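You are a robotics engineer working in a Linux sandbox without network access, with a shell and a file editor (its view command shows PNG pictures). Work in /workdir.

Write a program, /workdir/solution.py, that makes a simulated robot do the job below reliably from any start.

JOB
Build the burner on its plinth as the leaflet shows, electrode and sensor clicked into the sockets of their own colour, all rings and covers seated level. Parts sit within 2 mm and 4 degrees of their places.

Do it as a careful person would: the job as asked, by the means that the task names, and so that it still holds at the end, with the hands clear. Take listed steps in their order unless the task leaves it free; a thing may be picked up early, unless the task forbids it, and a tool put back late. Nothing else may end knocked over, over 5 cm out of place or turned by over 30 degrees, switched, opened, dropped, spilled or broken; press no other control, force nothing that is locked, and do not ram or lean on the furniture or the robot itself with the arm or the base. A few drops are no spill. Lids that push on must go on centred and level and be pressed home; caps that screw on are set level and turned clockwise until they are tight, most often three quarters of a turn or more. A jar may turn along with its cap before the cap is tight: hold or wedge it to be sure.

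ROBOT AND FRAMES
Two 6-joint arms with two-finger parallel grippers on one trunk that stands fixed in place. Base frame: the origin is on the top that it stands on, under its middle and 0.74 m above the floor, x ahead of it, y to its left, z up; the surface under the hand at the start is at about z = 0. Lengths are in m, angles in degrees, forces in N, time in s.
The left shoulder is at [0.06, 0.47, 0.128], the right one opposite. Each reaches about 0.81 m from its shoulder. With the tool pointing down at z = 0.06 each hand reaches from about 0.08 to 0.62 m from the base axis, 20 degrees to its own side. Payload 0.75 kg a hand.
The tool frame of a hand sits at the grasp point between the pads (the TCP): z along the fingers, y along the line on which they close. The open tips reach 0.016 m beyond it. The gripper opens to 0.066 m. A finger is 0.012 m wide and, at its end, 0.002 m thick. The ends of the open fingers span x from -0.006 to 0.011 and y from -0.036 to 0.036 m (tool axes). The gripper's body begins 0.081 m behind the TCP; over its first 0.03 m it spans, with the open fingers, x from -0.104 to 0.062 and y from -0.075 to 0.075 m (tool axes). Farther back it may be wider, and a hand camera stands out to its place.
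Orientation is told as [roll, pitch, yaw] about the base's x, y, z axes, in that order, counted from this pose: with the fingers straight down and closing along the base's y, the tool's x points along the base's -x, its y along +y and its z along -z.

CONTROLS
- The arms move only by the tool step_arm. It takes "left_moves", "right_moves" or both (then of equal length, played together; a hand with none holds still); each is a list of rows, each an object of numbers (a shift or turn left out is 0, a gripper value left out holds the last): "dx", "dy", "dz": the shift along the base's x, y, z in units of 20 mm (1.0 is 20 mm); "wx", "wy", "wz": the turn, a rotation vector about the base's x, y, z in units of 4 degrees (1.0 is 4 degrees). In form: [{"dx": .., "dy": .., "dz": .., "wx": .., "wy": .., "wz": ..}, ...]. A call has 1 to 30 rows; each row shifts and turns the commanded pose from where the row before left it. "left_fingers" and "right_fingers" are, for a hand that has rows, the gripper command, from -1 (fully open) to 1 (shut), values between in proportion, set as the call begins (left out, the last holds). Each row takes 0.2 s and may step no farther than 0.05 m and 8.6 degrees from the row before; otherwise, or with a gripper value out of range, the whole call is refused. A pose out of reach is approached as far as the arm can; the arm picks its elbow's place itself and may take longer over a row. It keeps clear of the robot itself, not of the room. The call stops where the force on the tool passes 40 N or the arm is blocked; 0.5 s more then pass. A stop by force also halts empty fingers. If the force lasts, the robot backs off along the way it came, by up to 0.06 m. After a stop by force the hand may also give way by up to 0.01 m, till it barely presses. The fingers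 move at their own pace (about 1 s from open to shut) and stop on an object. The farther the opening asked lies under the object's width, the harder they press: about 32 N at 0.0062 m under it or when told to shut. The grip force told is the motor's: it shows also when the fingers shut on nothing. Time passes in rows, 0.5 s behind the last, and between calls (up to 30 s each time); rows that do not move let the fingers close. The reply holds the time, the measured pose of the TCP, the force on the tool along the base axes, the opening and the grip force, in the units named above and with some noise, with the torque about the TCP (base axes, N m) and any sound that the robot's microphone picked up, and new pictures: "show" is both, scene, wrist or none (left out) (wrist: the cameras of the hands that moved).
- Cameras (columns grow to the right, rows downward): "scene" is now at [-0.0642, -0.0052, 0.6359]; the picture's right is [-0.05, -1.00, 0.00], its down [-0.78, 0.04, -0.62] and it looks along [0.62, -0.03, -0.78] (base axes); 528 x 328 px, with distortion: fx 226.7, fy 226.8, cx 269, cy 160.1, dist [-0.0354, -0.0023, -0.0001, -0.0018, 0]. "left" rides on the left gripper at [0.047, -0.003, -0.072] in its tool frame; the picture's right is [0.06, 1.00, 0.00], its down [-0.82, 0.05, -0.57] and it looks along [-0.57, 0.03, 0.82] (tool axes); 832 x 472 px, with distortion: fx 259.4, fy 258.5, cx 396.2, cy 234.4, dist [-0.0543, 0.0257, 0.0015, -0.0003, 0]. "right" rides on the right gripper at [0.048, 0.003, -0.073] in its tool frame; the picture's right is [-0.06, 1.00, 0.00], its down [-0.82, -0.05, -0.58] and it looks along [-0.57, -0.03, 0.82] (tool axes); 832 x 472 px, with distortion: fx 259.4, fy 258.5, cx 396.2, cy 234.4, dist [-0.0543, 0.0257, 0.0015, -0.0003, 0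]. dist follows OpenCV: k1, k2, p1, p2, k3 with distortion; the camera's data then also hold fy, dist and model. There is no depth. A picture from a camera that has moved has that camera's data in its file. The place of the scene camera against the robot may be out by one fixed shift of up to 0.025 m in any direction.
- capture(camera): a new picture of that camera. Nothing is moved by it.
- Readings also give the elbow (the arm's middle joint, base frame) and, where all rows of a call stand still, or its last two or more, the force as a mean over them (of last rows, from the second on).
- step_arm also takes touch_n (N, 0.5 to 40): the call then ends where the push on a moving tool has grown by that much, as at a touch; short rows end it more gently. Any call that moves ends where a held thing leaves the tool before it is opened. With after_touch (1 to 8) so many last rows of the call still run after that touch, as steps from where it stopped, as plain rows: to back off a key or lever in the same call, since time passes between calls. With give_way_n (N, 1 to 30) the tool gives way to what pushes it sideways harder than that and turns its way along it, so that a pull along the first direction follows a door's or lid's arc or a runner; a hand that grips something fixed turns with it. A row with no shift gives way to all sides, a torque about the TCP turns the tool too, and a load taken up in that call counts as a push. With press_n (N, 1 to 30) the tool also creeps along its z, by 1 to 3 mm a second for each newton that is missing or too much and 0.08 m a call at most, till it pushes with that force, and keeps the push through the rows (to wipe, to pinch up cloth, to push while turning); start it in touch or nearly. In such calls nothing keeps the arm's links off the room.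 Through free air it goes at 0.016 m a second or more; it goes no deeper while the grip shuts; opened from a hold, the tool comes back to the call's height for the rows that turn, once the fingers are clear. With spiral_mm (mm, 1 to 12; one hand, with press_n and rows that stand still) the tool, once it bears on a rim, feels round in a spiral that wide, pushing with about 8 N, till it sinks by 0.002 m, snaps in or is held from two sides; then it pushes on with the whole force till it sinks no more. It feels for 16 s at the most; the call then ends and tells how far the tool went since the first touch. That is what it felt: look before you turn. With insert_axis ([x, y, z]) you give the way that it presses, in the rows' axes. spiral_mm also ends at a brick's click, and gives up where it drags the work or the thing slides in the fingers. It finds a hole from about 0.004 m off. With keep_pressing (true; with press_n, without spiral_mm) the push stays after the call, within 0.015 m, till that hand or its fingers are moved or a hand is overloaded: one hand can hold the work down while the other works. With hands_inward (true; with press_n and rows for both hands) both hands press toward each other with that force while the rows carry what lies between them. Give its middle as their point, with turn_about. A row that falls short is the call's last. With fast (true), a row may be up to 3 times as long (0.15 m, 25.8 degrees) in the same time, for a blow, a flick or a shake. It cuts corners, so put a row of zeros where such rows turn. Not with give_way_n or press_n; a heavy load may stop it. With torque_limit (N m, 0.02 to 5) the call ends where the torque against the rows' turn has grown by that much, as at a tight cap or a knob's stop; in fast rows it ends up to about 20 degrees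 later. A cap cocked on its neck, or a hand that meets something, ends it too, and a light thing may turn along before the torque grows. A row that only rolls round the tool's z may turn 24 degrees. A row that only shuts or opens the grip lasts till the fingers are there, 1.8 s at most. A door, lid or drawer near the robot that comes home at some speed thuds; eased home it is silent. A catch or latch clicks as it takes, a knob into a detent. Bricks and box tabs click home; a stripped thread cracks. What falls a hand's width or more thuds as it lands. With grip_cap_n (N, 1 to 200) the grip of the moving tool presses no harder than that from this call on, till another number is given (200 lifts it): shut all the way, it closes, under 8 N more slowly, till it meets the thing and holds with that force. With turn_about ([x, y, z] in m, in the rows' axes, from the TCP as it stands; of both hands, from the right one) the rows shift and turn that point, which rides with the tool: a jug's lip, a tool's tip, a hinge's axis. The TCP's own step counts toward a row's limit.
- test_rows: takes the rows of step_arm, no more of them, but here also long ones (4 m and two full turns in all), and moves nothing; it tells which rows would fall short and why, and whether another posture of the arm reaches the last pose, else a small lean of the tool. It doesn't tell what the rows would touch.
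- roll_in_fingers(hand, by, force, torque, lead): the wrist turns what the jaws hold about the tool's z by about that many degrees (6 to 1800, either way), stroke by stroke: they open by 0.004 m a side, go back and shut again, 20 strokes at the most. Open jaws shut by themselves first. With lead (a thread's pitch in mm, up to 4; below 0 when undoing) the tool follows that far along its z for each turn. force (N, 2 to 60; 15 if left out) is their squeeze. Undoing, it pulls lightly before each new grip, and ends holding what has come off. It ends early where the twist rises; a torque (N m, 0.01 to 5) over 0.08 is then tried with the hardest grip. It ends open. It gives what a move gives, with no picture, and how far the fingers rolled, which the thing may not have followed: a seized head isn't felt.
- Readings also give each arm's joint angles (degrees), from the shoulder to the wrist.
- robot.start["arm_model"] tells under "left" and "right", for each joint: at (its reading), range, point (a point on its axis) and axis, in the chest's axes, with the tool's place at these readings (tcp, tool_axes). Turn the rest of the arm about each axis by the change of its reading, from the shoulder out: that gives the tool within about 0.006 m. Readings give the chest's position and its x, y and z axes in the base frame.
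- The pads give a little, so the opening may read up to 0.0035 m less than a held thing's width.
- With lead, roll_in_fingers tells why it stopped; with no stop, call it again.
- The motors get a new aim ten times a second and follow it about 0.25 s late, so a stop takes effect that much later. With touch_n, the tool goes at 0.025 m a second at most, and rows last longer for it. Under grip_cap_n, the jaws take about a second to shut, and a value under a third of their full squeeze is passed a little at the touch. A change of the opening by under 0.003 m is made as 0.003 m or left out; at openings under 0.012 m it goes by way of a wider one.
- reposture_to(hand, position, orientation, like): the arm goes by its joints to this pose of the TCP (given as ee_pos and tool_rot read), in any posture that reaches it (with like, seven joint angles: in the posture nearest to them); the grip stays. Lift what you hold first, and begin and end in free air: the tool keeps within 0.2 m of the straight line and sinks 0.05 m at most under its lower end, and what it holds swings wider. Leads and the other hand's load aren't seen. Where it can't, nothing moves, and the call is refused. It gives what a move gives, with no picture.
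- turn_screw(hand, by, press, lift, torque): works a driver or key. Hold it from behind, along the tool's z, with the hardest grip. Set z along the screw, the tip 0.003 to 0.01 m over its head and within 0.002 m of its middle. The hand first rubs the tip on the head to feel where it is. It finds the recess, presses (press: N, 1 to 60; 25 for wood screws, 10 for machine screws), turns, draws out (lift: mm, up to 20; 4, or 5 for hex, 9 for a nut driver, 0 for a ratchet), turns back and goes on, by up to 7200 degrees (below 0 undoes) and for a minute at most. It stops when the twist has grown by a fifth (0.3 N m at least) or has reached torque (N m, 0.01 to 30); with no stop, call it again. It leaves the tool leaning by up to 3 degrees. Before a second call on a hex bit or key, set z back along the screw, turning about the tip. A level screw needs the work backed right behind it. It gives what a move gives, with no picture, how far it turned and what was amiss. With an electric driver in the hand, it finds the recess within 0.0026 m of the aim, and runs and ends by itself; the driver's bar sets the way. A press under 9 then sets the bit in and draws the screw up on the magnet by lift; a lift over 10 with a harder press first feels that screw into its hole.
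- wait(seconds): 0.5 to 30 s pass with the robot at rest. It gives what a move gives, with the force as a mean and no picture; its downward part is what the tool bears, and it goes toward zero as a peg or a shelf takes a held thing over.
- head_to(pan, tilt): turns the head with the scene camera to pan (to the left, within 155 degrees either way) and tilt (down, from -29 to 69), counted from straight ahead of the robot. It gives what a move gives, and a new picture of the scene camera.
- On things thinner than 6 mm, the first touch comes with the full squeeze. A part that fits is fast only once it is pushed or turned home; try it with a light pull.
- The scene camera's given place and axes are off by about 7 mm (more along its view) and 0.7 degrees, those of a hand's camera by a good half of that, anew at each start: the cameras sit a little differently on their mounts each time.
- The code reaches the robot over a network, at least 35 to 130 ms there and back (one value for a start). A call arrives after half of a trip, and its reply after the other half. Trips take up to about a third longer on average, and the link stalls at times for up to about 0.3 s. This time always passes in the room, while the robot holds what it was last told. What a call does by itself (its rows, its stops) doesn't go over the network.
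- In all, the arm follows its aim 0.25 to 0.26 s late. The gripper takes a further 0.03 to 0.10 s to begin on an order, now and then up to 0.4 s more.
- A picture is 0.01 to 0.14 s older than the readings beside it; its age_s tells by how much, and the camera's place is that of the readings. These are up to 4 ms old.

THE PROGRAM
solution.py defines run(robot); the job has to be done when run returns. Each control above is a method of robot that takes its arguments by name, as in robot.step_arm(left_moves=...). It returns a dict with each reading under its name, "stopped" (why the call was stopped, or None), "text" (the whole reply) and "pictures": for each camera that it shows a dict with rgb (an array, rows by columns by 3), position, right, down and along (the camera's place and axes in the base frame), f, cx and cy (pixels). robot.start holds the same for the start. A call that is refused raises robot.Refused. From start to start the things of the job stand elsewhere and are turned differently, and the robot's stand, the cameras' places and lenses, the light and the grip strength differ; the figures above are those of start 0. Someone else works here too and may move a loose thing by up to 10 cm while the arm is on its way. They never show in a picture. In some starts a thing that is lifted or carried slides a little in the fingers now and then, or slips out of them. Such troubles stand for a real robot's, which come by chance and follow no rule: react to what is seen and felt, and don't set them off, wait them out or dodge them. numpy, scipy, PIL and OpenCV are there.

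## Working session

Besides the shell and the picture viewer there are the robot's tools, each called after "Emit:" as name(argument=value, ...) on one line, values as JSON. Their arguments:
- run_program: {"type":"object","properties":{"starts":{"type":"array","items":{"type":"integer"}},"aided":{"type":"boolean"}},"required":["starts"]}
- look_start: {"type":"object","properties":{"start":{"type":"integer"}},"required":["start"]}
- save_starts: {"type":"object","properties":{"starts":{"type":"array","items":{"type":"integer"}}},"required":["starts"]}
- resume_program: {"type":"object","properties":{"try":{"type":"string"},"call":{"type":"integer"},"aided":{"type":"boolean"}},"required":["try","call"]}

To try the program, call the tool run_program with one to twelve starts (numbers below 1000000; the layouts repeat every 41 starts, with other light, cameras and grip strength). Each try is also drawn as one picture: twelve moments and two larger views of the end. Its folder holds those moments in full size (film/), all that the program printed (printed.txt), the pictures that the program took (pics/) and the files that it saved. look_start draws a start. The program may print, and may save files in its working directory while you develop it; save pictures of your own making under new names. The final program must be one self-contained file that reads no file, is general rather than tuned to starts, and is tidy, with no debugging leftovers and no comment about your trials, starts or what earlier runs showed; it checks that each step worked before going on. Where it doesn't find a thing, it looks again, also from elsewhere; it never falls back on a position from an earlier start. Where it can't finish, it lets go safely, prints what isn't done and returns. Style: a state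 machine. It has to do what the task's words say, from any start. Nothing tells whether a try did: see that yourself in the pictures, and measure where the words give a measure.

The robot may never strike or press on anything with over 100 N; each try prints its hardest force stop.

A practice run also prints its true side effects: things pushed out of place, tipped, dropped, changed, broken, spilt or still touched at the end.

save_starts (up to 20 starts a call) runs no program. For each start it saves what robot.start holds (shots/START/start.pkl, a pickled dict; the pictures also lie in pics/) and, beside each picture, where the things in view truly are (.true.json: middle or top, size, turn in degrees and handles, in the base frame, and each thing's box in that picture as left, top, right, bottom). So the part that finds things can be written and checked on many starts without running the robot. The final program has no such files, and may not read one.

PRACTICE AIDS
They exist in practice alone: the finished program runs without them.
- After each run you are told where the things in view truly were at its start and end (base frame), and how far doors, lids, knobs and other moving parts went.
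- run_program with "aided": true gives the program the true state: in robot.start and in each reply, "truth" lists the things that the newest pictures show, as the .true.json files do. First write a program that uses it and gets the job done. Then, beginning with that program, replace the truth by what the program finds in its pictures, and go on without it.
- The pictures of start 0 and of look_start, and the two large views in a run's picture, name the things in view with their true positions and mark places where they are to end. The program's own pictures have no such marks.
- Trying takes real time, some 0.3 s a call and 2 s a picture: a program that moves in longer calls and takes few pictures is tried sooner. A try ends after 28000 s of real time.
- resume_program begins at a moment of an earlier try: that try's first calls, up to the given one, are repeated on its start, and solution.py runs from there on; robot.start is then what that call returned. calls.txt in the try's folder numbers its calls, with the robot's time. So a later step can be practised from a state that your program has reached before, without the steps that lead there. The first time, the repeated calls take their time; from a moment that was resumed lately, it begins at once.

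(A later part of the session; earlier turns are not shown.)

```bash
cd /workdir && cat src/a_math.py src/b_shape.py src/c_parts.py src/g_part.py
```

```text
import copy
import functools
import itertools
import re

import cv2
import numpy as np
from scipy.linalg import eigh
from scipy.optimize import least_squares
from scipy.spatial.transform import Rotation

MM = 0.001
DEG = np.pi / 180
UP = np.array([0.0, 0.0, 1.0])
FINGERS_DOWN = np.diag([-1.0, 1.0, -1.0])


# ---------------------------------------------------------------- rigid motions

def turn(vector):
    return cv2.Rodrigues(np.asarray(vector, float))[0]


def turn_vector(matrix):
    return Rotation.from_matrix(matrix).as_rotvec()


def pose(place=(0, 0, 0), axes=None):
    result = np.eye(4)
    result[:3, 3] = place
    if axes is not None:
        result[:3, :3] = axes
    return result


def level_pose(x, y, z, yaw=0.0):
    return pose((x, y, z), turn(UP * yaw))


def hand_pose(place, yaw, pitch=0.0):
    return pose(place, turn(UP * yaw) @ turn([0, pitch, 0]) @ FINGERS_DOWN)


def inverse(frame):
    return pose(-frame[:3, :3].T @ frame[:3, 3], frame[:3, :3].T)


def carry(frame, points):
    return np.asarray(points, float) @ frame[:3, :3].T + frame[:3, 3]


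def nudged(frame, step):
    """The frame shifted by step[:3] and turned about its origin by step[3:], both in the outer axes."""
    return pose(frame[:3, 3] + step[:3], turn(step[3:]) @ frame[:3, :3])


def shifted(frame, shift):
    return pose(frame[:3, 3] + shift, frame[:3, :3])


def gap(goal, frame):
    """The step for which nudged(frame, step) is the goal; also for stacks of frames."""
    turned = turn_vector(goal[..., :3, :3] @ np.swapaxes(frame[..., :3, :3], -1, -2))
    return np.concatenate([goal[..., :3, 3] - frame[..., :3, 3], turned], -1)


def cross_matrix(v):
    return np.array([[0, -v[2], v[1]], [v[2], 0, -v[0]], [-v[1], v[0], 0.0]])


def wrap(angle):
    return (angle + np.pi) % (2 * np.pi) - np.pi


def yaw_of(frame):
    return np.arctan2(frame[1, 0], frame[0, 0])


def tilt_of(frame):
    return np.arccos(np.clip(frame[2, 2], -1, 1))


def unit(v):
    return v / (np.linalg.norm(v, axis=-1, keepdims=True) + 1e-12)


def squared_up(columns):
    return Rotation.from_matrix(np.array(columns, float).T).as_matrix()


# ---------------------------------------------------------------- shapes

class Shape:
    """Turned bodies and straight edges, given in mm in a thing's own frame (z up from its foot).

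    A body is ((x, y), corners): the place of its axis and the (radius, height) corners of its section.
    A smooth shape shows no edges but its contour.
    """

    def __init__(self, bodies=(), lines=(), smooth=False):
        self.bodies, self.lines, self.smooth = list(bodies), list(lines), smooth
        points, tangents, faces = [], [], []
        for axis, corners in bodies:
            for (radius, height), following in zip(corners, corners[1:]):
                faces.append((*axis, radius, height, *following))
            for radius, height in set(corners):
                if radius > 0:
                    angle = np.linspace(0, 2 * np.pi, 14 + int(1.4 * radius), endpoint=False)
                    outward = np.c_[np.cos(angle), np.sin(angle), 0 * angle]
                    points.append(outward * radius + (*axis, height))
                    tangents.append(np.cross(UP, outward))
        for start, end in np.array(lines, float):
            count = max(6, int(np.linalg.norm(end - start) / 4))
            points.append(start + np.outer((np.arange(count) + 0.5) / count, end - start))
            tangents.append(np.tile(unit(end - start), (count, 1)))
        self.points = np.vstack(points) * MM
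        self.tangents = np.vstack(tangents)
        self.faces = np.array(faces, float).reshape(-1, 6) * MM
        self.height = self.points[:, 2].max()
        self.radius = np.hypot(*self.points[:, :2].T).max()

    def joined(self, other, place):
        """This shape with another one standing on it at that place (mm)."""
        bodies = [(np.add(axis, place[:2]), [(radius, height + place[2]) for radius, height in corners])
                  for axis, corners in other.bodies]
        return Shape(self.bodies + bodies, self.lines + [np.add(line, place) for line in other.lines])

    def skin(self):
        """Points about a millimetre apart all over the turned faces."""
        found = []
        for x, y, r0, z0, r1, z1 in self.faces:
            for share in np.linspace(0, 1, 3 + int(np.hypot(r1 - r0, z1 - z0) / MM))[1:-1]:
                radius, height = r0 + share * (r1 - r0), z0 + share * (z1 - z0)
                angle = np.linspace(0, 2 * np.pi, 4 + int(6 * radius / MM), endpoint=False)
                found.append(np.c_[x + radius * np.cos(angle), y + radius * np.sin(angle), height + 0 * angle])
        return np.vstack(found)

    def flanks(self, eye):
        """Points along the contours of the outer walls, as seen from the eye."""
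        found = [np.zeros((0, 3))]
        for x, y, radius, low, upper_radius, high in self.faces:
            distance = np.hypot(eye[0] - x, eye[1] - y)
            if radius == upper_radius and high - low > 4 * MM and distance > 1.2 * radius:
                heights = np.arange(low + MM, high - MM / 2, 1.5 * MM)
                for side in (-1, 1):
                    angle = np.arctan2(eye[1] - y, eye[0] - x) + side * np.arccos(radius / distance)
                    found.append(np.outer(heights, UP) + (x + radius * np.cos(angle), y + radius * np.sin(angle), 0))
        return np.vstack(found)

    def hides(self, points, eye):
        """Which of the points lie behind one of the faces, as seen from the eye."""
        way = unit(eye - points)
        x, y, r0, z0, r1, z1 = self.faces.T
        px, py, pz = points[:, :1] - x, points[:, 1:2] - y, points[:, 2:] - z0
        wx, wy, wz = way[:, :1], way[:, 1:2], way[:, 2:] + 1e-9
        rise = np.where(z1 == z0, 1e-6, z1 - z0)
        slope = (r1 - r0) / rise
        radius, growth = r0 + slope * pz, slope * wz
        a = wx * wx + wy * wy - growth * growth
        b = px * wx + py * wy - radius * growth
        square = b * b - a * (px * px + py * py - radius * radius)
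        hidden = np.zeros(len(points), bool)
        for sign in (-1, 1):
            distance = (sign * np.sqrt(np.abs(square)) - b) / a
            share = (pz + distance * wz) / rise
            hidden |= ((square > 0) & (distance > 0.5 * MM) & (share >= 0) & (share <= 1)).any(1)
        return hidden

    def outline(self, eye):
        """The edge points that can be seen from the eye, with their tangents."""
        flanks = self.flanks(eye)
        points = np.vstack([self.points, flanks])
        tangents = np.vstack([self.tangents, np.tile(UP, (len(flanks), 1))])
        shown = ~self.hides(points, eye)
        if self.smooth:
            shown &= ~self.hides(points, 2 * points - eye)
        return points[shown], tangents[shown]


def rectangle(half_x, half_y, height):
    corners = [(half_x * a, half_y * b, height) for a, b in ((1, 1), (-1, 1), (-1, -1), (1, -1))]
    return list(zip(corners, corners[1:] + corners[:1]))


# ---------------------------------------------------------------- the burner and the fingers

SOCKETS = ((-32.55, 0), (0, 32.55))

PLINTH_RINGS = [((0, 0), [(58.8, 31), (58.8, 45), (51.5, 45), (50.1, 43.45), (50.1, 32)]),
                ((0, 0), [(17.8, 32), (17.8, 45), (12.35, 45), (11.2, 43.6), (11.2, 32)])]
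PLINTH_SOCKETS = [(socket, [(7.45, 32), (7.45, 42.45), (2.75, 42.45), (0, 42.3)]) for socket in SOCKETS]
PLINTH = Shape(PLINTH_RINGS + PLINTH_SOCKETS, rectangle(92, 92, 30.8))
PLINTH_PLAIN = Shape(PLINTH_RINGS, rectangle(92, 92, 30.8))
PLINTH_AFAR = Shape(PLINTH_RINGS, rectangle(92, 92, 30.8) + rectangle(100, 100, 27))
PLINTH_KEYS = Shape(PLINTH_SOCKETS)
PLINTH_BLOCK = Shape(lines=rectangle(101, 101, 32))
HOLDER = Shape(lines=rectangle(50, 12.5, 23))
HOLDER_PLACES = ((30, 0, 13), (-30, 0, 13))
HOLDER_TOP = Shape([(place[:2], [(0, 22.5), (12.5, 22.5)]) for place in HOLDER_PLACES])

PIN = Shape([((0, 0), [(0, 0), (2.2, 0), (2.2, 10), (5.1, 10), (5.1, 32.7), (3, 37.9), (1.3, 37.9), (1.3, 45), (0, 45)])])
TUBE = Shape([((0, 0), [(9.4, 0), (10.85, 0), (10.85, 10.5), (13.5, 10.5), (13.5, 31.6), (12.1, 34), (9.4, 34), (9.4, 0)])])
BRASS_RING = Shape([((0, 0), [(48.2, 1.3), (49.5, 0), (60, 0), (60, 12.6), (59, 14), (49.5, 14), (48.2, 12.7), (48.2, 1.3)])])
BLACK_RING = Shape([((0, 0), [(42.75, 0), (46.4, 0), (46.4, 6), (62.5, 6), (62.5, 10), (60.15, 12.6), (42.75, 13), (42.75, 0)])])
CROWN = Shape([((0, 0), [(14.3, 0), (22, 0), (22, 17.5), (21.4, 19), (15.4, 19), (14.3, 17.5), (14.3, 0)])])
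COVER = Shape([((0, 0), [(0, 0), (13.1, 0), (13.1, 6.3), (24.5, 6.3), (24.5, 12.6), (0, 15)])], smooth=True)

HEAD_RIM = ((0, 0), [(43.3, 0), (50, 0), (50, 6), (60, 6), (60, 16), (47, 16), (47, 20.9), (45.9, 22), (43.3, 22), (43.3, 0)])
HEAD_HUB = ((0, 0), [(14.2, 7), (20.6, 7), (20.6, 16.2), (15.25, 16.2), (14.2, 14.5), (14.2, 7)])
HEAD_EYELETS = [(socket, [(5.6, 8.9), (11.6, 8.9), (11.6, 14.9), (7.1, 14.9), (5.6, 13.25), (5.6, 8.9)]) for socket in SOCKETS]
HEAD_SPOKES = [[turn(UP * angle * DEG) @ (radius, side, 14.5) for radius in (22, 41)]
               for angle in (15, 135, 255, 315) for side in (-2.7, 2.7)]
HEAD = Shape([HEAD_RIM, HEAD_HUB] + HEAD_EYELETS, HEAD_SPOKES)
HEAD_ROUND = Shape([HEAD_RIM, HEAD_HUB])
HEAD_KEYS = Shape(HEAD_EYELETS, HEAD_SPOKES)

FINGER = np.array([(15.8, 17.6, -20.0), (8.6, 2.1, 16.0), (8.6, 0.2, 16.0), (-1.3, 0.2, 16.0), (-23.4, 6.3, -45.2)])
WIDEST = 0.066


def finger_corners(opening):
    """For both fingers the corners (mm, tool frame) of the contour that the hand's camera sees."""
    return [(FINGER + (0, opening / MM / 2, 0)) * (1, side, 1) for side in (1, -1)]


def finger_shape(opening):
    return Shape(lines=[(corners[i], corners[i + 1]) for corners in finger_corners(opening) for i in (0, 2, 3)])


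def hand_points(opening):
    """Points (tool frame) all round both fingers, and on the front of the gripper's body."""
    fingers = []
    for back in (0, 3, 6, 10, 15, 21, 28, 36, 48, 62):
        left, right = -1.3 - 0.37 * back, 8.6 + 0.2 * back
        for x in np.linspace(left, right, 4 + back // 8):
            for y in np.linspace(0.2 + 0.09 * back, 2.1 + 0.43 * back, 2 + back // 12):
                fingers += [(x, side * (opening / MM / 2 + y), 16 - back) for side in (1, -1)]
    body = itertools.product(np.linspace(-104, 62, 7), np.linspace(-75, 75, 7), [-76])
    return np.array(fingers) * MM, np.array(list(body) + [(65, 0, -62)]) * MM


# ---------------------------------------------------------------- the parts

class Part:
    """A part of the burner: its looks, how it is gripped, where it goes, and where it was last seen.

    heights: of its foot on the plinth when it is home, where it has to be best centred, and when it is clear (mm).
    walls, hold: the radii of the two faces that are gripped, and the height at which they are (mm).
    lean: the lean of the fingers that lets the hand's camera see it best (degrees).
    light, warm: the ranges of its brightness against the picture's, and of its red over its blue.
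    tilts: how it may rest (degrees off upright).
    """

    def __init__(self, name, shape, heights, walls, hold, lean, light, warm, tilts):
        self.name, self.shape, self.light, self.warm, self.tilts = name, shape, light, warm, tilts
        self.loose = shape not in (PIN, TUBE, HEAD)
        self.round_shape = HEAD_ROUND if shape is HEAD else shape
        self.seat, self.entry, self.clear = UP * heights[0] * MM, heights[1] * MM, heights[2] * MM
        self.grip_point, self.width = np.array([0, np.mean(walls), hold]) * MM, np.ptp(walls) * MM
        self.lean = lean * DEG
        self.frame, self.placed, self.not_at = None, False, []

    def middle(self, frame=None):
        return carry(self.frame if frame is None else frame, UP * self.shape.height / 2)

    def resting(self, tilt):
        """The frames, one for each way that it may be tipped so far, in which it rests on the table's origin."""
        frames = []
        for way in np.arange(0, 360, 360 if tilt == 0 else 45 if tilt < 60 else 15) * DEG:
            axes = turn(np.array([np.cos(way), np.sin(way), 0]) * tilt * DEG)
            frames.append(pose((*-axes[:2, 2] * self.shape.height / 2, -(self.shape.points @ axes[2]).min()), axes))
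        return frames

    def examine(self, place, floors, views, width=6 * MM):
        """The pose, however it rests, that fits best with its middle near that place."""
        views = [view for view in views if view.shows(view.pixels(place))] or views
        shifts = np.vstack([grid(width, 1.5 * MM) + (place[0], place[1], floor) for floor in floors])
        guesses = []
        for tilt in self.tilts:
            for frame in self.resting(tilt):
                frames = around(frame, shifts)
                scores = edge_scores(self.round_shape, frames, views, 80)
                guesses.append((scores.max(), frames[scores.argmax()]))
        guesses.sort(key=lambda guess: -guess[0])
        frame = max((self.settle(self.round_shape, frame, views, 5 * DEG) for _, frame in guesses[:3]),
                    key=lambda sighting: sighting.match).frame
        if self.shape is HEAD:
            turns = around(frame, turns=np.outer(np.arange(0, 360, 2) * DEG, frame[:3, 2]))
            frame = best_fit(HEAD_KEYS, turns, views, [1e-4] * 5 + [2 * DEG]).frame
        return self.confirm(frame, views, [MM] * 3 + [DEG] * 3, FINE)

    @staticmethod
    def settle(shape, guess, views, tilt):
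        """The best fit within a few millimetres of a guess whose tilt is that doubtful."""
        jolts = around(guess, grid(2.4 * MM, 0.8 * MM, 3 * MM, 1.5 * MM))
        return best_fit(shape, jolts, views, [2 * MM] * 3 + [tilt] * 3, 2, CLOSE[1:])

    def refine(self, guess, views):
        return self.confirm(self.settle(self.shape, guess, views, DEG).frame, views, [MM] * 3 + [DEG] * 3, FINE)

    def confirm(self, guess, views, spread, reaches=CLOSE):
        """Fit it from a guess; the match is marked down as far as the colour there is not the part's."""
        seen = fit(self.shape, guess, views, spread, reaches)
        tint = tint_of(self.round_shape, seen.frame, views)
        misses = [max(low - value, value - high, 0) for value, (low, high) in zip(tint, (self.light, self.warm))]
        trace_tint(seen, tint)
        seen.match *= np.exp(-(misses[0] / 0.2) ** 2 - (misses[1] / 0.1) ** 2)
        return seen


def tint_of(shape, frame, views):
    """The brightness and the warmth of the colour that the pictures have on a shape."""
    colours = np.vstack([view.colours(shape, frame) / view.brightness for view in views])
    red, green, blue = np.median(colours, 0) if len(colours) else np.zeros(3)
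    return (red + green + blue) / 3, (red - blue) / (red + blue + 1e-6)


def burner_parts():
    """The parts in the leaflet's order."""
    white, copper, steel = ((0.6, 2), (0.05, 0.35)), ((0.25, 1.2), (0.45, 1)), ((0.6, 2), (0.03, 0.47))
    mirror = ((0.6, 2), (0.03, 0.62))
    brass, black = ((0.35, 2), (0.33, 1)), ((0, 0.7), (0.03, 0.33))
    return [Part('spark electrode', PIN, (32.4, 42, 42.5), (-5.1, 5.1), 22, 25, *white, (0, 90)),
            Part('flame sensor', PIN, (32.4, 42, 42.5), (-5.1, 5.1), 22, 25, *copper, (0, 90)),
            Part('mixing tube', TUBE, (32.7, 44, 45), (-13.5, 13.5), 23, 20, *mirror, (0, 90)),
            Part('spoked head', HEAD, (39, 61, 69), (43.3, 60), 13, 10, *steel, (0, 8)),
            Part('brass ring', BRASS_RING, (55, 58, 61), (48.2, 60), 12.5, 10, *brass, (0, 10)),
            Part('black ring', BLACK_RING, (63, 65, 69), (42.75, 62.5), 9, 10, *black, (0, 10)),
            Part('brass crown', CROWN, (55.2, 64, 68.3), (-22, 22), 12, 15, *brass, (0, 12, 22, 32)),
            Part('black cover', COVER, (67.6, 70, 74.2), (-24.5, 24.5), 9, 15, *black, (0, 12, 22, 32))]
```

```bash
cd /workdir && cat src/d_view.py src/i_plan.py
```

```text
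# ---------------------------------------------------------------- pictures

class View:
    """A picture, its lens and the camera's frame (x right, y down, z ahead)."""

    def __init__(self, picture):
        self.image = cv2.GaussianBlur(np.asarray(picture['rgb'], np.float32), (0, 0), 0.5)
        self.focus = np.array([picture['f'], picture.get('fy', picture['f'])])
        self.middle = np.array([picture['cx'], picture['cy']])
        self.distortion = picture.get('dist', [0.0] * 5)
        self.frame = pose(picture['position'], squared_up([picture[name] for name in ('right', 'down', 'along')]))
        self.grain = float(np.median(np.linalg.norm(np.diff(self.image[::4], axis=1), axis=2)))
        self.brightness = float(np.median(self.image[::4, ::4].mean(2)))
        self.hiders = []
        self.mask([])

    def mask(self, polygons):
        """Leave these polygons and the picture's border out of all searching."""
        self.open = np.pad(np.ones(np.array(self.image.shape[:2]) - 8, np.uint8), 4)
        for polygon in polygons:
            cv2.fillPoly(self.open, [np.int32(polygon)], 0)
            cv2.polylines(self.open, [np.int32(polygon)], True, 0, 9)
        self._slants = None

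    def behind(self, *hiders):
        """This picture with things (shape, frame) that hide what lies behind them."""
        view = copy.copy(self)
        view.hiders = list(hiders)
        return view

    def seen_from(self, frame):
        """This picture with its camera told in that frame."""
        view = copy.copy(self)
        view.frame = inverse(frame) @ self.frame
        return view

    def pixels(self, points):
        """Pixels of points in the base frame; points outside the lens's cone come out far off the picture."""
        local = (points - self.frame[:3, 3]) @ self.frame[:3, :3]
        depth = np.maximum(local[..., 2], 1e-3)
        x, y = local[..., 0] / depth, local[..., 1] / depth
        k1, k2, p1, p2, k3 = self.distortion
        r2 = x * x + y * y
        scale = 1 + r2 * (k1 + r2 * (k2 + r2 * k3))
        plane = np.stack([x * scale + 2 * p1 * x * y + p2 * (r2 + 2 * x * x),
                          y * scale + 2 * p2 * x * y + p1 * (r2 + 2 * y * y)], -1)
        return np.where((r2 < 4)[..., None], plane * self.focus + self.middle, -1e3)

    def edge_pixels(self, points, tangents):
        """Pixels of edge points, the edges' normals in the picture, and how long a metre of edge looks."""
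        pixels = self.pixels(points)
        along = (self.pixels(points + 1e-4 * tangents) - pixels) / 1e-4
        return pixels, unit(along)[..., ::-1] * (1, -1), np.linalg.norm(along, axis=-1)

    def shows(self, pixels):
        columns = np.clip(np.round(pixels[..., 0]), 0, self.open.shape[1] - 1).astype(int)
        rows = np.clip(np.round(pixels[..., 1]), 0, self.open.shape[0] - 1).astype(int)
        return self.open[rows, columns] > 0

    def unhidden(self, points, hiders):
        """Which points in the base frame this picture shows, with these things in the way."""
        shown = self.shows(self.pixels(points))
        for hider, place in hiders:
            shown &= ~hider.hides(carry(inverse(place), points), carry(inverse(place), self.frame[:3, 3]))
        return shown

    def outline(self, shape, frame):
        """The shape's edge points and tangents that this picture shows, in the shape's frame."""
        points, tangents = shape.outline(carry(inverse(frame), self.frame[:3, 3]))
        shown = self.unhidden(carry(frame, points), self.hiders)
        return points[shown], tangents[shown]

    def colours(self, shape, frame):
        """The picture's colours at points of the shape's skin that it shows."""
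        points = carry(frame, shape.skin[np.linspace(0, len(shape.skin) - 1, 400).astype(int)])
        pixels = self.pixels(points[self.unhidden(points, self.hiders + [(shape, frame)])])
        return sample(self.image, pixels[None])[0] if len(pixels) else np.zeros((0, 3))

    def slants(self):
        """For each pixel the doubled angle of its edge as a vector, of length 0 (no edge) to 1 (a clear one)."""
        if self._slants is None:
            self._slants = edge_slants(self.image, self.grain) * self.open[..., None]
        return self._slants

    def nearest_edges(self, pixels, normals, reach):
        """How far along each normal the nearest edge lies (px), and how clear it is (0 to 1)."""
        steps = np.arange(-reach - 1, reach + 1.01, 0.25)
        tangents = normals[:, ::-1] * (-1, 1)
        across = pixels[:, None] + normals[:, None] * steps[:, None]
        profile = sum(sample(self.image, across + k * tangents[:, None], cv2.INTER_CUBIC)
                      for k in (-1.5, -0.5, 0.5, 1.5)) / 4
        slope = np.linalg.norm(profile[:, 4:] - profile[:, :-4], axis=2)
        before, here, after = slope[:, :-2], slope[:, 1:-1], slope[:, 2:]
        steps = steps[3:-3]
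        peaks = np.where((here > after) & (here >= before), np.maximum(here - 1.2 * self.grain - 0.5, 0), 0)
        best = np.arange(len(pixels)), np.argmax(np.sqrt(peaks) * np.exp(-0.5 * (steps / reach) ** 2), axis=1)
        bend = before[best] - 2 * here[best] + after[best] - 1e-9
        offsets = steps[best[1]] + 0.25 * np.clip(0.5 * (before[best] - after[best]) / bend, -1, 1)
        return offsets, peaks[best] / (peaks[best] + 4)


def sample(image, pixels, method=cv2.INTER_LINEAR):
    return cv2.remap(image, pixels.astype(np.float32), None, method, borderMode=cv2.BORDER_CONSTANT)


def edge_slants(image, grain):
    smooth = cv2.GaussianBlur(image, (0, 0), 0.8)
    gx, gy = cv2.Sobel(smooth, cv2.CV_32F, 1, 0) / 8, cv2.Sobel(smooth, cv2.CV_32F, 0, 1) / 8
    xx, yy, xy = (gx * gx).sum(2), (gy * gy).sum(2), (gx * gy).sum(2)
    return np.dstack([xx - yy, 2 * xy]) / (xx + yy + (2 + grain) ** 2)[..., None]


# ---------------------------------------------------------------- fitting shapes to pictures

# How far (px) the rounds of a fit look for edges.
WIDE, CLOSE, FINE = (8, 7, 6, 5, 4, 3, 2, 1.5), (4, 3, 2, 2, 1.5, 1.5), (2, 1.5, 1.5)


class Sighting:
    """Where a shape was found, how well that is known, and how much of its outline was met by edges."""

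    def __init__(self, frame, certainty, match, count):
        self.frame, self.certainty, self.match, self.count = frame, certainty, match, count


def edge_equations(shape, frame, view, reach):
    """For each outline point: its motion across its edge per step of the frame, the way to go, and a weight."""
    points, tangents = view.outline(shape, frame)
    if not len(points):
        return np.zeros((0, 6)), np.zeros(0), np.zeros(0)
    points = carry(frame, points)
    pixels, normals, _ = view.edge_pixels(points, tangents @ frame[:3, :3].T)
    offsets, weights = view.nearest_edges(pixels, normals, reach)
    by_shift = np.stack([((view.pixels(points + 1e-5 * axis) - pixels) * normals).sum(1) / 1e-5
                         for axis in np.eye(3)], 1)
    return np.hstack([by_shift, np.cross(points - frame[:3, 3], by_shift)]), offsets, weights


def fit(shape, guess, views, spread, reaches=CLOSE):
    """Draw the shape's outline onto the pictures' edges; spread is the guess's doubt along and about x, y, z."""
    frame, prior = guess, np.diag(np.asarray(spread, float) ** -2.0)
    for reach in reaches:
        rows, offsets, weights = (np.concatenate(column) for column in
                                  zip(*[edge_equations(shape, frame, view, reach) for view in views]))
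        step = np.zeros(6)
        for width in (1.0, 0.6, 0.4, 0.3, 0.25):
            trust = weights / (1 + ((offsets - rows @ step) / (width * reach)) ** 2)
            certainty = (rows * trust[:, None]).T @ rows
            step = np.linalg.solve(certainty + prior, rows.T @ (trust * offsets) + prior @ gap(guess, frame))
        frame = nudged(frame, step)
    met = weights * np.exp(-((offsets - rows @ step) / 0.7) ** 2)
    ways = unit(rows[:, :3])
    met_by_way = eigh((ways * met[:, None]).T @ ways, ways.T @ ways + 1e-3 * np.eye(3), eigvals_only=True)
    return Sighting(frame, certainty, np.prod(np.abs(met_by_way)) ** (1 / 3), len(met))


def edge_scores(shape, frames, views, most_points=120):
    """For each of many frames that are much alike, how well the shape's outline runs along edges there."""
    scores, count = np.zeros(len(frames)), 10
    for view in views:
        points, tangents = view.outline(shape, frames[len(frames) // 2])
        if len(points):
            some = np.linspace(0, len(points) - 1, min(most_points, len(points))).astype(int)
            axes = frames[:, :3, :3].transpose(0, 2, 1)
            pixels, normals, _ = view.edge_pixels(points[some] @ axes + frames[:, None, :3, 3], tangents[some] @ axes)
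            slants = sample(view.slants(), pixels)
            nx, ny = normals[..., 0], normals[..., 1]
            scores += (slants[..., 0] * (nx * nx - ny * ny) + slants[..., 1] * 2 * nx * ny).sum(1)
            count += len(some)
    return scores / count


def best_fit(shape, frames, views, spread, keep=3, reaches=CLOSE):
    """The best of the fits that start from the likeliest frames."""
    likeliest = frames[np.argsort(-edge_scores(shape, frames, views))[:keep]]
    return max((fit(shape, frame, views, spread, reaches) for frame in likeliest), key=lambda sighting: sighting.match)


def grid(width, step, third=0.0, third_step=1.0):
    """Vectors on a grid that reaches out by width in x and y, and by third in z."""
    lines = [np.arange(-round(w / s), round(w / s) + 1) * s for w, s in ((width, step), (width, step), (third, third_step))]
    return np.array(list(itertools.product(*lines)))


def around(frame, shifts=((0, 0, 0),), turns=((0, 0, 0),), height=0.0):
    """The frame, turned in each way about its point at that height, and shifted in each way."""
    axes = Rotation.from_rotvec(np.array(turns, float)).as_matrix() @ frame[:3, :3]
    frames = np.tile(np.eye(4), (len(axes), len(shifts), 1, 1))
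    frames[..., :3, :3] = axes[:, None]
    frames[..., :3, 3] = (carry(frame, UP * height) - axes[:, :, 2] * height)[:, None] + shifts
    return frames.reshape(-1, 4, 4)


# ---------------------------------------------------------------- the table seen from above

class Chart:
    """A grid over the part of the table that the arms work on; rows run along x, columns along y."""

    def __init__(self, step):
        self.step, self.corner = step, np.array([0.04, -0.72])
        self.places = self.corner + step * np.moveaxis(np.mgrid[:int(0.62 / step), :int(1.38 / step)], 0, -1)

    def cells(self, points):
        cells = np.round((points[..., :2] - self.corner) / self.step).astype(int)
        return tuple(np.moveaxis(np.clip(cells, 0, np.array(self.places.shape[:2]) - 1), -1, 0))

    def laid(self, view, height):
        """The picture as laid onto the level plane at that height, and where it shows that plane."""
        pixels = view.pixels(np.dstack([self.places, np.full(self.places.shape[:2], height)]))
        return sample(view.image, pixels), view.shows(pixels)

    def spots(self, shape, frames, views, keep, region=True):
        """The likeliest poses of a shape that stands like one of the frames, but anywhere in the region."""
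        layers = functools.cache(lambda level: self.edges(views, level * 4 * MM))
        scores = np.array([self.votes(shape, frame, layers) for frame in frames])
        best = scores.max(0)
        peaks = np.argwhere(region & (best == cv2.dilate(best, np.ones((15, 15)))))
        peaks = peaks[np.argsort(-best[tuple(peaks.T)])[:keep]]
        return [shifted(frames[scores[:, row, column].argmax()], (*self.places[row, column], 0)) for row, column in peaks]

    def votes(self, shape, frame, layers):
        """For each cell, how well the outline of the shape, shifted there, runs along edges."""
        points, tangents = shape.outline(carry(inverse(frame), UP * 0.4))
        points, tangents = carry(frame, points), tangents @ frame[:3, :3].T
        levels = np.round(points[:, 2] / (4 * MM)).astype(int)
        size = int(np.abs(points[:, :2]).max() / self.step) + 1
        cells = np.round(points[:, :2] / self.step).astype(int) + size
        doubled = 2 * np.arctan2(tangents[:, 1], tangents[:, 0])
        weights = np.c_[np.cos(doubled), -np.sin(doubled), np.ones(len(doubled))]
        votes = np.zeros((3,) + self.places.shape[:2], np.float32)
        for level in set(levels):
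            kernel = np.zeros((2 * size + 1, 2 * size + 1, 3), np.float32)
            np.add.at(kernel, tuple(cells[levels == level].T), weights[levels == level])
            for k in range(3):
                votes[k] += cv2.filter2D(layers(level)[k], -1, kernel[..., k], borderType=cv2.BORDER_CONSTANT)
        return (votes[0] + votes[1]) / (votes[2] + 0.4 * len(points))

    def edges(self, views, height):
        """The sums over the pictures of both parts of their edges' slants at that height, and of their cover."""
        total = np.zeros((3,) + self.places.shape[:2], np.float32)
        for view in views:
            image, shown = self.laid(view, height)
            shown = cv2.erode(np.uint8(shown), np.ones((3, 3)))
            total += np.moveaxis(np.dstack([edge_slants(image, view.grain), shown]), -1, 0) * shown
        return total


# ---------------------------------------------------------------- choosing how to grip and how to set down

PAD = np.array([3.0, 0, 11.0]) * MM
SPARES = np.array([7, 4.5, 3]) * MM


class Room:
    """Rates poses of a hand by how easily the arm reaches them and how much room there is round it."""

    GAPS = ((1, 12.0), (2, 3.0), (3, 1.0), (5, 0.3))

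    def __init__(self, table, without=None):
        self.chart, self.travel_height = table.chart, table.travel_height()
        relief = table.relief(without)
        self.reliefs = [cv2.dilate(relief, cv2.getStructuringElement(cv2.MORPH_ELLIPSE, (2 * cells + 1,) * 2))
                        for cells, _ in self.GAPS]

    def crowding(self, tools, opening):
        fingers, body = (points @ tools[:, :3, :3].transpose(0, 2, 1) + tools[:, None, :3, 3] for points in hand_points(opening))
        cells, costs = self.chart.cells(fingers), 0
        for relief, (_, weight) in zip(self.reliefs, self.GAPS):
            depths = (relief[cells] - fingers[..., 2] + 1.5 * MM).clip(0, 4 * MM) / (4 * MM)
            costs = costs + weight * (depths.max(1) + 4 * depths.mean(1))
        low = (self.reliefs[-1][self.chart.cells(body)] - body[..., 2]).max(1) + 0.015
        far = (body[..., 0] - 0.72 * body[..., 2]).max(1) - 0.46
        return costs + (low.clip(0) / 0.005) ** 2 + (far.clip(0) / 0.03) ** 2

    def openings(self, tools, width):
        """For each pose the best opening round a thing that wide, and its cost."""
        openings = np.minimum(width + 2 * SPARES, WIDEST)
        costs = np.array([self.crowding(tools, opening) + index for index, opening in enumerate(openings)])
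        return openings[costs.argmin(0)], costs.min(0)

    def strain(self, arm, tools):
        joints, margins = arm.solve(tools)
        above = tools.copy()
        above[:, 2, 3] = self.travel_height + 0.035
        margins = np.minimum(margins, arm.solve(above, joints)[1])
        costs = (12 * DEG / margins.clip(DEG)) ** 2 + (joints[:, 3] / (35 * DEG)) ** 2 + (joints[:, 5] / (110 * DEG)) ** 2
        wrists = (tools[:, :2, 3] - 0.2 * tools[:, :2, 2])[:, None]
        forearms = wrists + np.linspace(0, 0.5, 6)[:, None] * (arm.pivots[0, :2] - wrists)
        by_trunk = (0.2 - np.linalg.norm(forearms, axis=2).min(1)).clip(0)
        return np.where(margins > 2 * DEG, costs + (by_trunk / 0.015) ** 2, np.inf)


def spun(frame, angles):
    return np.array([frame @ level_pose(0, 0, 0, angle) for angle in angles])


def grips_on(part):
    """Ways to hold the part, as poses of the tool in its frame, each with a cost; the fingers close along its y."""
    lying = tilt_of(part.frame) > 45 * DEG
    leans = np.arange(-60, 61, 5) if lying else np.arange(-30, 31, 6)
    for flip in (0, np.pi) if part.grip_point[1] else (0,):
        for lean in leans * DEG:
            for back in (0, 3.5 * MM) if lying else (0,):
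                grip = hand_pose(part.grip_point, flip, -lean) @ pose(-PAD - UP * back)
                yield grip, ((lean - part.lean) / (18 * DEG)) ** 2 + back / (2 * MM)


def plan_grasps(table, part):
    """Ways (arm, tool pose in the part's frame, opening) to take the part so that it can be set down, best first."""
    spins = np.arange(0, 360, 7.5) * DEG
    before, after = Room(table), Room(table, part)
    seats = spun(table.bench.plinth @ pose(part.seat), spins)
    plans = []
    for grip, cost in grips_on(part):
        picks, places = spun(part.frame, spins) @ grip, seats @ grip
        openings, crowding = before.openings(picks, part.width)
        setting = after.openings(places, part.width)[1]
        for arm in table.bench.arms:
            placing = setting + after.strain(arm, places)
            costs = cost + crowding + before.strain(arm, picks) + (placing if part.shape is HEAD else placing.min())
            plans += [(costs[i], arm, level_pose(0, 0, 0, spins[i]) @ grip, openings[i])
                      for i in np.argsort(costs)[:13:4] if np.isfinite(costs[i])]
    plans.sort(key=lambda plan: plan[0])
    trace('plans', [(round(float(c), 1), a.side, round(tilt_of(g @ pose(axes=FINGERS_DOWN)) / DEG), round(o / MM)) for c, a, g, o in plans[:4]])
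    if not plans:
        raise Trouble('it is out of reach')
    return [plan[1:] for plan in plans]


def plan_seats(table, part, arm, held):
    """The part's poses in the plinth's frame in which the arm can set it down as it holds it, best first."""
    spins = np.zeros(1) if part.shape is HEAD else np.arange(0, 360, 5) * DEG
    seats = spun(pose(part.seat), spins)
    tools, room = table.bench.plinth @ seats @ inverse(held), Room(table, part)
    costs = room.openings(tools, part.width)[1] + room.strain(arm, tools)
    trace('seats', np.round(np.sort(costs)[:3], 1))
    return [seats[i] for i in np.argsort(costs) if np.isfinite(costs[i])]
```

```bash
cd /workdir && cat src/f_bench.py src/h_table.py; cat build.py ed.py nt.sh
```

```text
# ---------------------------------------------------------------- finding the plinth and truing the arms on it

def find_square(views, shape, doubt):
    """The best fit of a shape with the plinth's outline anywhere on the table, up to quarter turns."""
    frames = Chart(3 * MM).spots(PLINTH_AFAR, [level_pose(0, 0, 0, yaw * DEG) for yaw in range(0, 90, 3)], views, 3)
    return max((fit(shape, frame, views, [0.01, 0.01, doubt, 100 * doubt * DEG, 100 * doubt * DEG, 3 * DEG]) for frame in frames),
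               key=lambda sighting: sighting.match)


class Bench:
    """Both arms, trued on the plinth, and the plinth's frame."""

    # Stations from which a hand looks at the plinth: distance, spin, lean outward and lean sideways.
    FAR_STATIONS = ((0.17, 20, 12, 0), (0.12, 80, 5, 0))
    NEAR_STATIONS = ((0.08, 90, 0, 18), (0.08, 10, 30, 0), (0.07, -80, 0, 0), (0.08, -20, 8, -18))

    def __init__(self, robot):
        self.robot = robot
        self.arms = [Arm(robot, 'left'), Arm(robot, 'right')]
        self.plinth = None
        self.views, self.bearings = [], {}

    def park(self, arm):
        """Lift the hand and take it to its own side, out of the way."""
        goal = hand_pose((0.24, 0.42 * arm.sign, 0.24), 0.0)
        tool = arm.tool()
        if np.linalg.norm(tool[:3, 3] - goal[:3, 3]) > 0.05:
            if tool[2, 3] < 0.12:
                arm.glide(shifted(tool, UP * (0.135 - tool[2, 3])))
            arm.swing(goal)

    def make_way(self, arm):
        self.park(next(other for other in self.arms if other is not arm))

    def station(self, arm, target, distance, spin, lean, side_lean=0):
        """A pose in easy reach whose fingers point at the target, or as near to it as the arm gets."""
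        heading = arm.heading(target)
        outward = np.array([np.cos(heading), np.sin(heading), 0])
        axes = (turn(UP * heading) @ turn([side_lean * DEG, -lean * DEG, 0])
                @ turn(UP * spin * DEG * arm.sign) @ FINGERS_DOWN)
        goals = [pose(target - distance * axes[:, 2] + outward * way * MM, axes)
                 for way in sorted(range(-200, 150, 10), key=abs)]
        return goals[int(np.argmax(arm.solve(goals)[1] > 6 * DEG))]

    def calibrate(self):
        """True both arms on the plinth, which has to stay where it is meanwhile."""
        self.views, self.bearings = [], {}
        for arm in self.arms:
            arm.set_errors(np.zeros(18))
        self.plinth = before = self.spot_plinth()
        for arm in self.arms:
            self.true_arm(arm)
        if np.linalg.norm(gap(self.spot_plinth(), before)[:2]) > 6 * MM:
            raise Trouble('the plinth was moved')
        self.views = list(self.bearings)
        self.turn_to_sockets()
        trace_keep(self)

    def spot_plinth(self):
        """The plinth's rough pose as the scene camera sees it, turning the head if need be."""
        for arm in self.arms:
            self.park(arm)
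        for pan in (0, 20, -20):
            view = View(self.robot.head_to(pan=pan, tilt=54)['pictures']['scene'])
            seen = find_square([view], PLINTH_AFAR, 0.01)
            trace('scene', round(seen.match, 2), seen.frame[:3, 3], yaw_of(seen.frame) / DEG)
            if seen.match > 0.3:
                return level_pose(*seen.frame[:2, 3], 0, yaw_of(seen.frame))
        raise Trouble('the plinth was not found')

    def true_arm(self, arm):
        """Look at the plinth from several sides to learn where this hand and its camera really are."""
        self.make_way(arm)
        for stations, doubt in ((self.FAR_STATIONS, 0.06), (self.NEAR_STATIONS, 0.025)):
            for station in stations:
                goal = self.station(arm, carry(self.plinth, (0, 0, 0.045)), *station)
                if arm.allows(goal):
                    arm.swing(goal)
                    self.views.append(arm.look())
            own = [view for view in self.views if view.arm is arm]
            self.find_mount(arm, own)
            for view in own:
                if view not in self.bearings:
                    self.take_bearing(view, doubt)
            misfit = self.adjust()
        if misfit > 1 * MM or sum(view in self.bearings for view in own) < 4:
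            raise Trouble(f'the {arm.side} arm could not be trued on the plinth')

    def find_mount(self, arm, views):
        """The fingers show in every picture of a hand; where they do tells how its camera is mounted."""
        for view in views:
            view.frame = arm.nominal_mount
            view.mask([])
        shape = finger_shape(views[0].opening)
        seen = best_fit(shape, around(np.eye(4), grid(14 * MM, 1.4 * MM, 18 * MM, 2 * MM)), views, [0.01] * 3 + [0.3 * DEG] * 3)
        arm.mount = inverse(seen.frame) @ arm.nominal_mount
        trace('mount', arm.side, round(seen.match, 2), fmt(gap(seen.frame, np.eye(4))))
        for view in views:
            arm.place(view)

    def take_bearing(self, view, doubt):
        """Measure the plinth's pose in one picture, searching that far round where it is expected."""
        frame, spread = self.plinth, [0.01] * 3 + [4 * DEG] * 3
        if doubt:
            shifts = grid(doubt, doubt / 16, 0.45 * doubt, 0.11 * doubt)
            frame = best_fit(PLINTH_PLAIN, around(frame, shifts), [view], spread, 4, WIDE).frame
        jolts = around(frame, grid(0, 1, 3 * MM, 1.5 * MM), grid(3 * DEG, 0.75 * DEG, 1.5 * DEG, 0.75 * DEG), 45 * MM)
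        seen = best_fit(PLINTH_PLAIN, jolts, [view], spread, 3)
        trace('bearing', view.arm.side, round(seen.match, 2), seen.count, fmt(gap(seen.frame, self.plinth)))
        self.bearings.pop(view, None)
        if seen.match > 0.3 and seen.count > 150:
            scatter = np.linalg.inv(seen.certainty + 1e-3 * np.eye(6)) + np.diag([0.1 * MM] * 3 + [0.03 * DEG] * 3) ** 2
            self.bearings[view] = (view.frame, seen.frame, np.linalg.inv(np.linalg.cholesky(scatter)))

    def adjust(self):
        """Fit the arms' errors and the plinth's pose to all bearings; tells the typical misfit that is left."""
        doubts = np.r_[np.array([0.8, 0.6, 0.8, 2.3, 2.3, 2.3]) * DEG, [0.5 * MM] * 3, [0.3 * DEG] * 3,
                       6 * MM, 6 * MM, 1.5 * MM, 0.3 * DEG, 0.3 * DEG, 0.1 * DEG]
        start = self.plinth

        def misfits(values):
            for arm, errors in zip(self.arms, values[3:].reshape(2, 18) * doubts):
                arm.set_errors(errors)
            self.plinth = nudged(start, np.array([values[0], values[1], 0, 0, 0, 5 * values[2]]) * 0.01)
            return [gap(camera @ inverse(view.arm.tool(view.joints) @ view.arm.mount) @ self.plinth, seen)
                    for view, (camera, seen, _) in self.bearings.items()]

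        def residuals(values):
            weighted = [weight @ misfit for misfit, (_, _, weight) in zip(misfits(values), self.bearings.values())]
            return np.concatenate(weighted + [values[:3] / 4, values[3:]])

        first = np.concatenate([np.zeros(3)] + [arm.errors / doubts for arm in self.arms])
        left = misfits(least_squares(residuals, first, loss='soft_l1', f_scale=2, ftol=1e-4).x)
        for view in self.views:
            view.arm.place(view)
        trace('adjust', self.plinth[:2, 3], round(yaw_of(self.plinth) / DEG, 2), *[f'{np.round(a.offsets / DEG, 2)} {fmt(a.errors[6:12])} {fmt(a.errors[12:])}' for a in self.arms], *['\n      ' + fmt(m) for m in left])
        return np.median([np.linalg.norm(misfit[:3]) for misfit in left]) if left else np.inf

    def turn_to_sockets(self):
        """Of the plinth's four quarter turns, take the one at which its sockets lie where the model has them."""
        quarters = [self.plinth @ level_pose(0, 0, 0, quarter * np.pi / 2) for quarter in range(4)]
        self.plinth = max(quarters, key=lambda frame: fit(PLINTH_KEYS, frame, self.views, [1e-4] * 6, (1.5,)).match)
        trace('quarter', yaw_of(self.plinth) / DEG, [round(fit(PLINTH_KEYS, frame, self.views, [1e-4] * 6, (1.5,)).match, 2) for frame in quarters])

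    def survey(self, arm, sideways=0.0):
        """Pictures from high up that cover this arm's half of the table."""
        self.make_way(arm)
        views = []
        for x, y, lean in ((0.22, 0.15, -10), (0.2, 0.3, -5), (0.33, 0.3, 0), (0.36, 0.3, 15)):
            goal = hand_pose((x, (y + sideways) * arm.sign, 0.26), 0.0, -lean * DEG)
            if arm.allows(goal):
                arm.swing(goal)
                views.append(arm.look())
        return views

    def look_round(self, arm, place):
        """Two close pictures of a place, from different sides."""
        self.make_way(arm)
        views = []
        for station in ((0, 8, 18), (0, 8, -18), (0, -12, 10), (0, 25, 0), (60, 0, 0), (-60, 0, 0)):
            goal = self.station(arm, place, 0.085, *station)
            if len(views) < 2 and arm.allows(goal):
                arm.swing(goal, **arm.fingers(WIDEST))
                views.append(arm.look())
        if not views:
            raise Trouble('no camera gets near it')
        return views


# ---------------------------------------------------------------- what lies where

class Table:
    """The boards, the pins' holder, the loose parts and the burner as far as it is built."""

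    def __init__(self, bench):
        self.bench, self.parts = bench, burner_parts()
        self.chart = Chart(1.5 * MM)
        self.boards, self.holder, self.stages = [], None, []

    def assign_sockets(self):
        """The copper sensor goes to the warmer of the two sockets, the white electrode to the other."""
        warmths = [tint_of(Shape([socket]), self.bench.plinth, self.bench.views)[1] for socket in PLINTH_SOCKETS]
        trace('sockets', np.round(warmths, 2))
        for part, index in zip(self.parts, np.argsort(warmths)):
            part.seat[:2] = np.array(SOCKETS[index]) * MM
        self.stages = [PLINTH]
        for part in self.parts:
            self.stages.append(self.stages[-1].joined(part.shape, part.seat / MM))

    def next_part(self):
        return next((part for part in self.parts if not part.placed), None)

    def burner(self):
        """The shape of the plinth with all that is on it."""
        return self.stages[sum(part.placed for part in self.parts)]

    def core(self):
        """The same without the rings and covers, which have some play."""
        return self.stages[sum(part.placed for part in self.parts[:4])]

    def travel_height(self):
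        """The height at which a part's foot passes over everything."""
        return max(self.burner().height, 0.058) + 0.025

    def cluttered(self, views):
        """The pictures with the holder and the burner as things that hide loose parts."""
        return [view.behind((HOLDER_TOP, self.holder), (self.burner(), self.bench.plinth)) for view in views]

    def find_plinth(self, views):
        """Find the plinth anew; of its quarter turns, the one nearest to what it had is taken."""
        bench = self.bench
        frame = find_square(views, PLINTH_AFAR, MM).frame
        quarters = np.round(wrap(yaw_of(bench.plinth) - yaw_of(frame)) / (np.pi / 2))
        frame = level_pose(*frame[:2, 3], 0, yaw_of(frame) + quarters * np.pi / 2)
        seen = fit(self.burner(), frame, views, [3 * MM, 3 * MM, MM, 0.3 * DEG, 0.3 * DEG, 2 * DEG])
        trace('find plinth', round(seen.match, 2), fmt(gap(seen.frame, bench.plinth)))
        if seen.match < 0.2:
            raise Trouble('the plinth was not found')
        bench.plinth = level_pose(*seen.frame[:2, 3], 0, yaw_of(seen.frame))

    def find_fixtures(self, views):
        """Find the green boards and the pins' holder."""
        green, cover = 0, 0
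        for view in views:
            image, shown = self.chart.laid(view, 12 * MM)
            green = green + shown * (image[..., 1] - image[..., 0]) / (image[..., 1] + image[..., 0] + 1)
            cover = cover + shown
        green = cv2.morphologyEx(np.uint8(green > 0.015 * cover), cv2.MORPH_OPEN, np.ones((5, 5)))
        self.boards = [cv2.convexHull(contour) for contour in cv2.findContours(green, cv2.RETR_EXTERNAL, cv2.CHAIN_APPROX_SIMPLE)[0]
                       if cv2.contourArea(contour) * self.chart.step ** 2 > 0.01]
        if not self.parts[1].placed:
            self.find_holder(views)

    def find_holder(self, views):
        filled = HOLDER.joined(PIN, HOLDER_PLACES[0]).joined(PIN, HOLDER_PLACES[1])
        frames = self.chart.spots(HOLDER, [level_pose(0, 0, 0, yaw * DEG) for yaw in range(0, 180, 6)], views, 8)
        frames += [] if self.holder is None else [self.holder]
        seen = max((fit(filled, frame, views, [5 * MM, 5 * MM, MM, 0.2 * DEG, 0.2 * DEG, 3 * DEG]) for frame in frames),
                   key=lambda sighting: sighting.match)
        self.holder = seen.frame
        trace('fixtures', len(self.boards), round(seen.match, 2), seen.frame[:3, 3])

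    def relief(self, without=None, loose=True):
        """For each cell of the chart the height of what stands there."""
        heights = np.zeros(self.chart.places.shape[:2], np.float32)
        for board in self.boards:
            cv2.fillConvexPoly(heights, board, 12 * MM)
            cv2.polylines(heights, [board], True, 12 * MM, 5)
        for shape, frame in ((HOLDER, self.holder), (PLINTH_BLOCK, self.bench.plinth)):
            cells = np.int32(self.chart.cells(carry(frame, shape.points))[::-1]).T
            cv2.fillConvexPoly(heights, cv2.convexHull(cells), shape.height)
        things = [(self.burner(), self.bench.plinth)]
        things += [(part.shape, part.frame) for part in self.parts
                   if loose and not part.placed and part.frame is not None and part is not without]
        for shape, frame in things:
            points = carry(frame, np.vstack([shape.skin, shape.points]))
            np.maximum.at(heights, self.chart.cells(points), points[:, 2])
        return heights

    def over(self, frame, half_x, half_y):
        """The cells of the chart that lie in a rectangle about the frame."""
        local = (self.chart.places - frame[:2, 3]) @ frame[:2, :2]
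        return (np.abs(local) < (half_x, half_y)).all(2)

    def within(self, place, radius):
        return np.linalg.norm(self.chart.places - place[:2], axis=2) < radius

    def floors(self, part, place):
        """The heights on which the part may rest with its middle near that place."""
        heights = self.relief(loose=False)[self.within(place, max(part.shape.radius, 0.015))]
        return np.linspace(heights.min(), heights.max(), 1 + int(np.ceil(np.ptp(heights) / (6.1 * MM))))

    def free_for(self, part):
        """The cells in reach where the part was not looked for in vain, and nothing else is known to be."""
        free = (self.chart.places[..., 0] < 0.53) & ~self.over(self.holder, 0.055, 0.018)
        for arm in self.bench.arms:
            free &= ~self.within(arm.pivots[0], 0.13)
        for other in self.parts:
            if other is not part and not other.placed and other.frame is not None:
                free &= ~self.within(other.middle(), max(other.shape.radius, 0.01))
        for place in part.not_at:
            free &= ~self.within(place, 0.015)
        return free

    def sightings(self, part, views):
        """Batches of the part's likeliest poses: on its seat, in the holder, on the table and the boards, on the plinth."""
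        if part is self.next_part():
            yield [part.refine(self.bench.plinth @ pose(part.seat), [view.behind((self.burner(), self.bench.plinth)) for view in views])]
        if part.shape is PIN:
            frames = [self.holder @ pose(np.array(place) * MM) for place in HOLDER_PLACES]
            yield [part.confirm(frame, views, [MM, MM, MM / 4] + [DEG] * 3) for frame in frames]
        free, plinth = self.free_for(part), self.over(self.bench.plinth, 0.1, 0.1)
        for floors, region in (((0, 12), free & ~plinth), ((32, 45, 60), free & plinth)):
            for tilt in sorted({0, 90} & set(part.tilts)):
                frames = [shifted(frame, UP * floor * MM) for floor in floors for frame in part.resting(tilt)[:12]]
                keep = 3 if part.shape.radius > 0.05 else 6
                places = [part.middle(frame) for frame in self.chart.spots(part.round_shape, frames, views, keep, region)]
                yield [part.examine(place, self.floors(part, place), views) for place in places]

    def search(self, part, views):
        """Look for a part all over these pictures; it is left with the best pose found, or with none."""
        part.frame, best = None, 0.12
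        for batch in self.sightings(part, self.cluttered(views)):
            for seen in batch:
                trace_search(part, seen)
                if seen.match > best:
                    part.frame, best = seen.frame, seen.match
            if best > (0.3 if part.shape is PIN else 0.4):
                break
        trace('search', part.name, round(best, 2), None if part.frame is None else (part.middle(), round(tilt_of(part.frame) / DEG)))

    def search_all(self, views):
        """Look for all loose parts, the large ones first."""
        loose = [part for part in self.parts if not part.placed]
        for part in loose:
            part.frame = None
        for part in sorted(loose, key=lambda part: -part.shape.radius):
            self.search(part, views)
# build.py dev [extra.py] [run call] | final
import sys,glob,re
src=''.join(open(f).read() for f in sorted(glob.glob('/workdir/src/*.py')))
if sys.argv[1]=='final':
    src=''.join(l for l in src.splitlines(True) if not l.strip().startswith('trace'))
    assert 'trace' not in src
else:
    a=sys.argv[2:]
    if a and a[0].endswith('.py'): src+='\n'+open(a.pop(0)).read()
    src+='\nRESUME = %r\n'%((glob.glob(f'/workdir/runs/{a[0]}*')[0]+'/log.pkl',int(a[1])) if a else None,)
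    src+=open('/workdir/harness.py').read()
compile(src,'solution.py','exec');open('/workdir/solution.py','w').write(src);print(len(src.splitlines()),'lines')
def sub(f,a,b,cnt=1):
    f='/workdir/src/'+f;s=open(f).read();assert a in s,(f,a);open(f,'w').write(s.replace(a,b,cnt))
def between(f,a,b,new):
    f='/workdir/src/'+f;s=open(f).read();i=s.index(a);j=s.index(b,i) if b else len(s);open(f,'w').write(s[:i]+new+s[j:])
#!/bin/bash
# nt.sh run start first last [regex]
awk -v a=$3 -v b=$4 '$1+0>=a && $1+0<=b && $0 !~ /^ /' runs/$(printf %03d $1)_start$2/notes.txt | grep -E "${5:-.}" | grep -vE "${6:-^$}" | sed -E 's/ +/ /g; s/\[ /[/g; s/ \]/]/g' | cut -c1-${W:-210}
```

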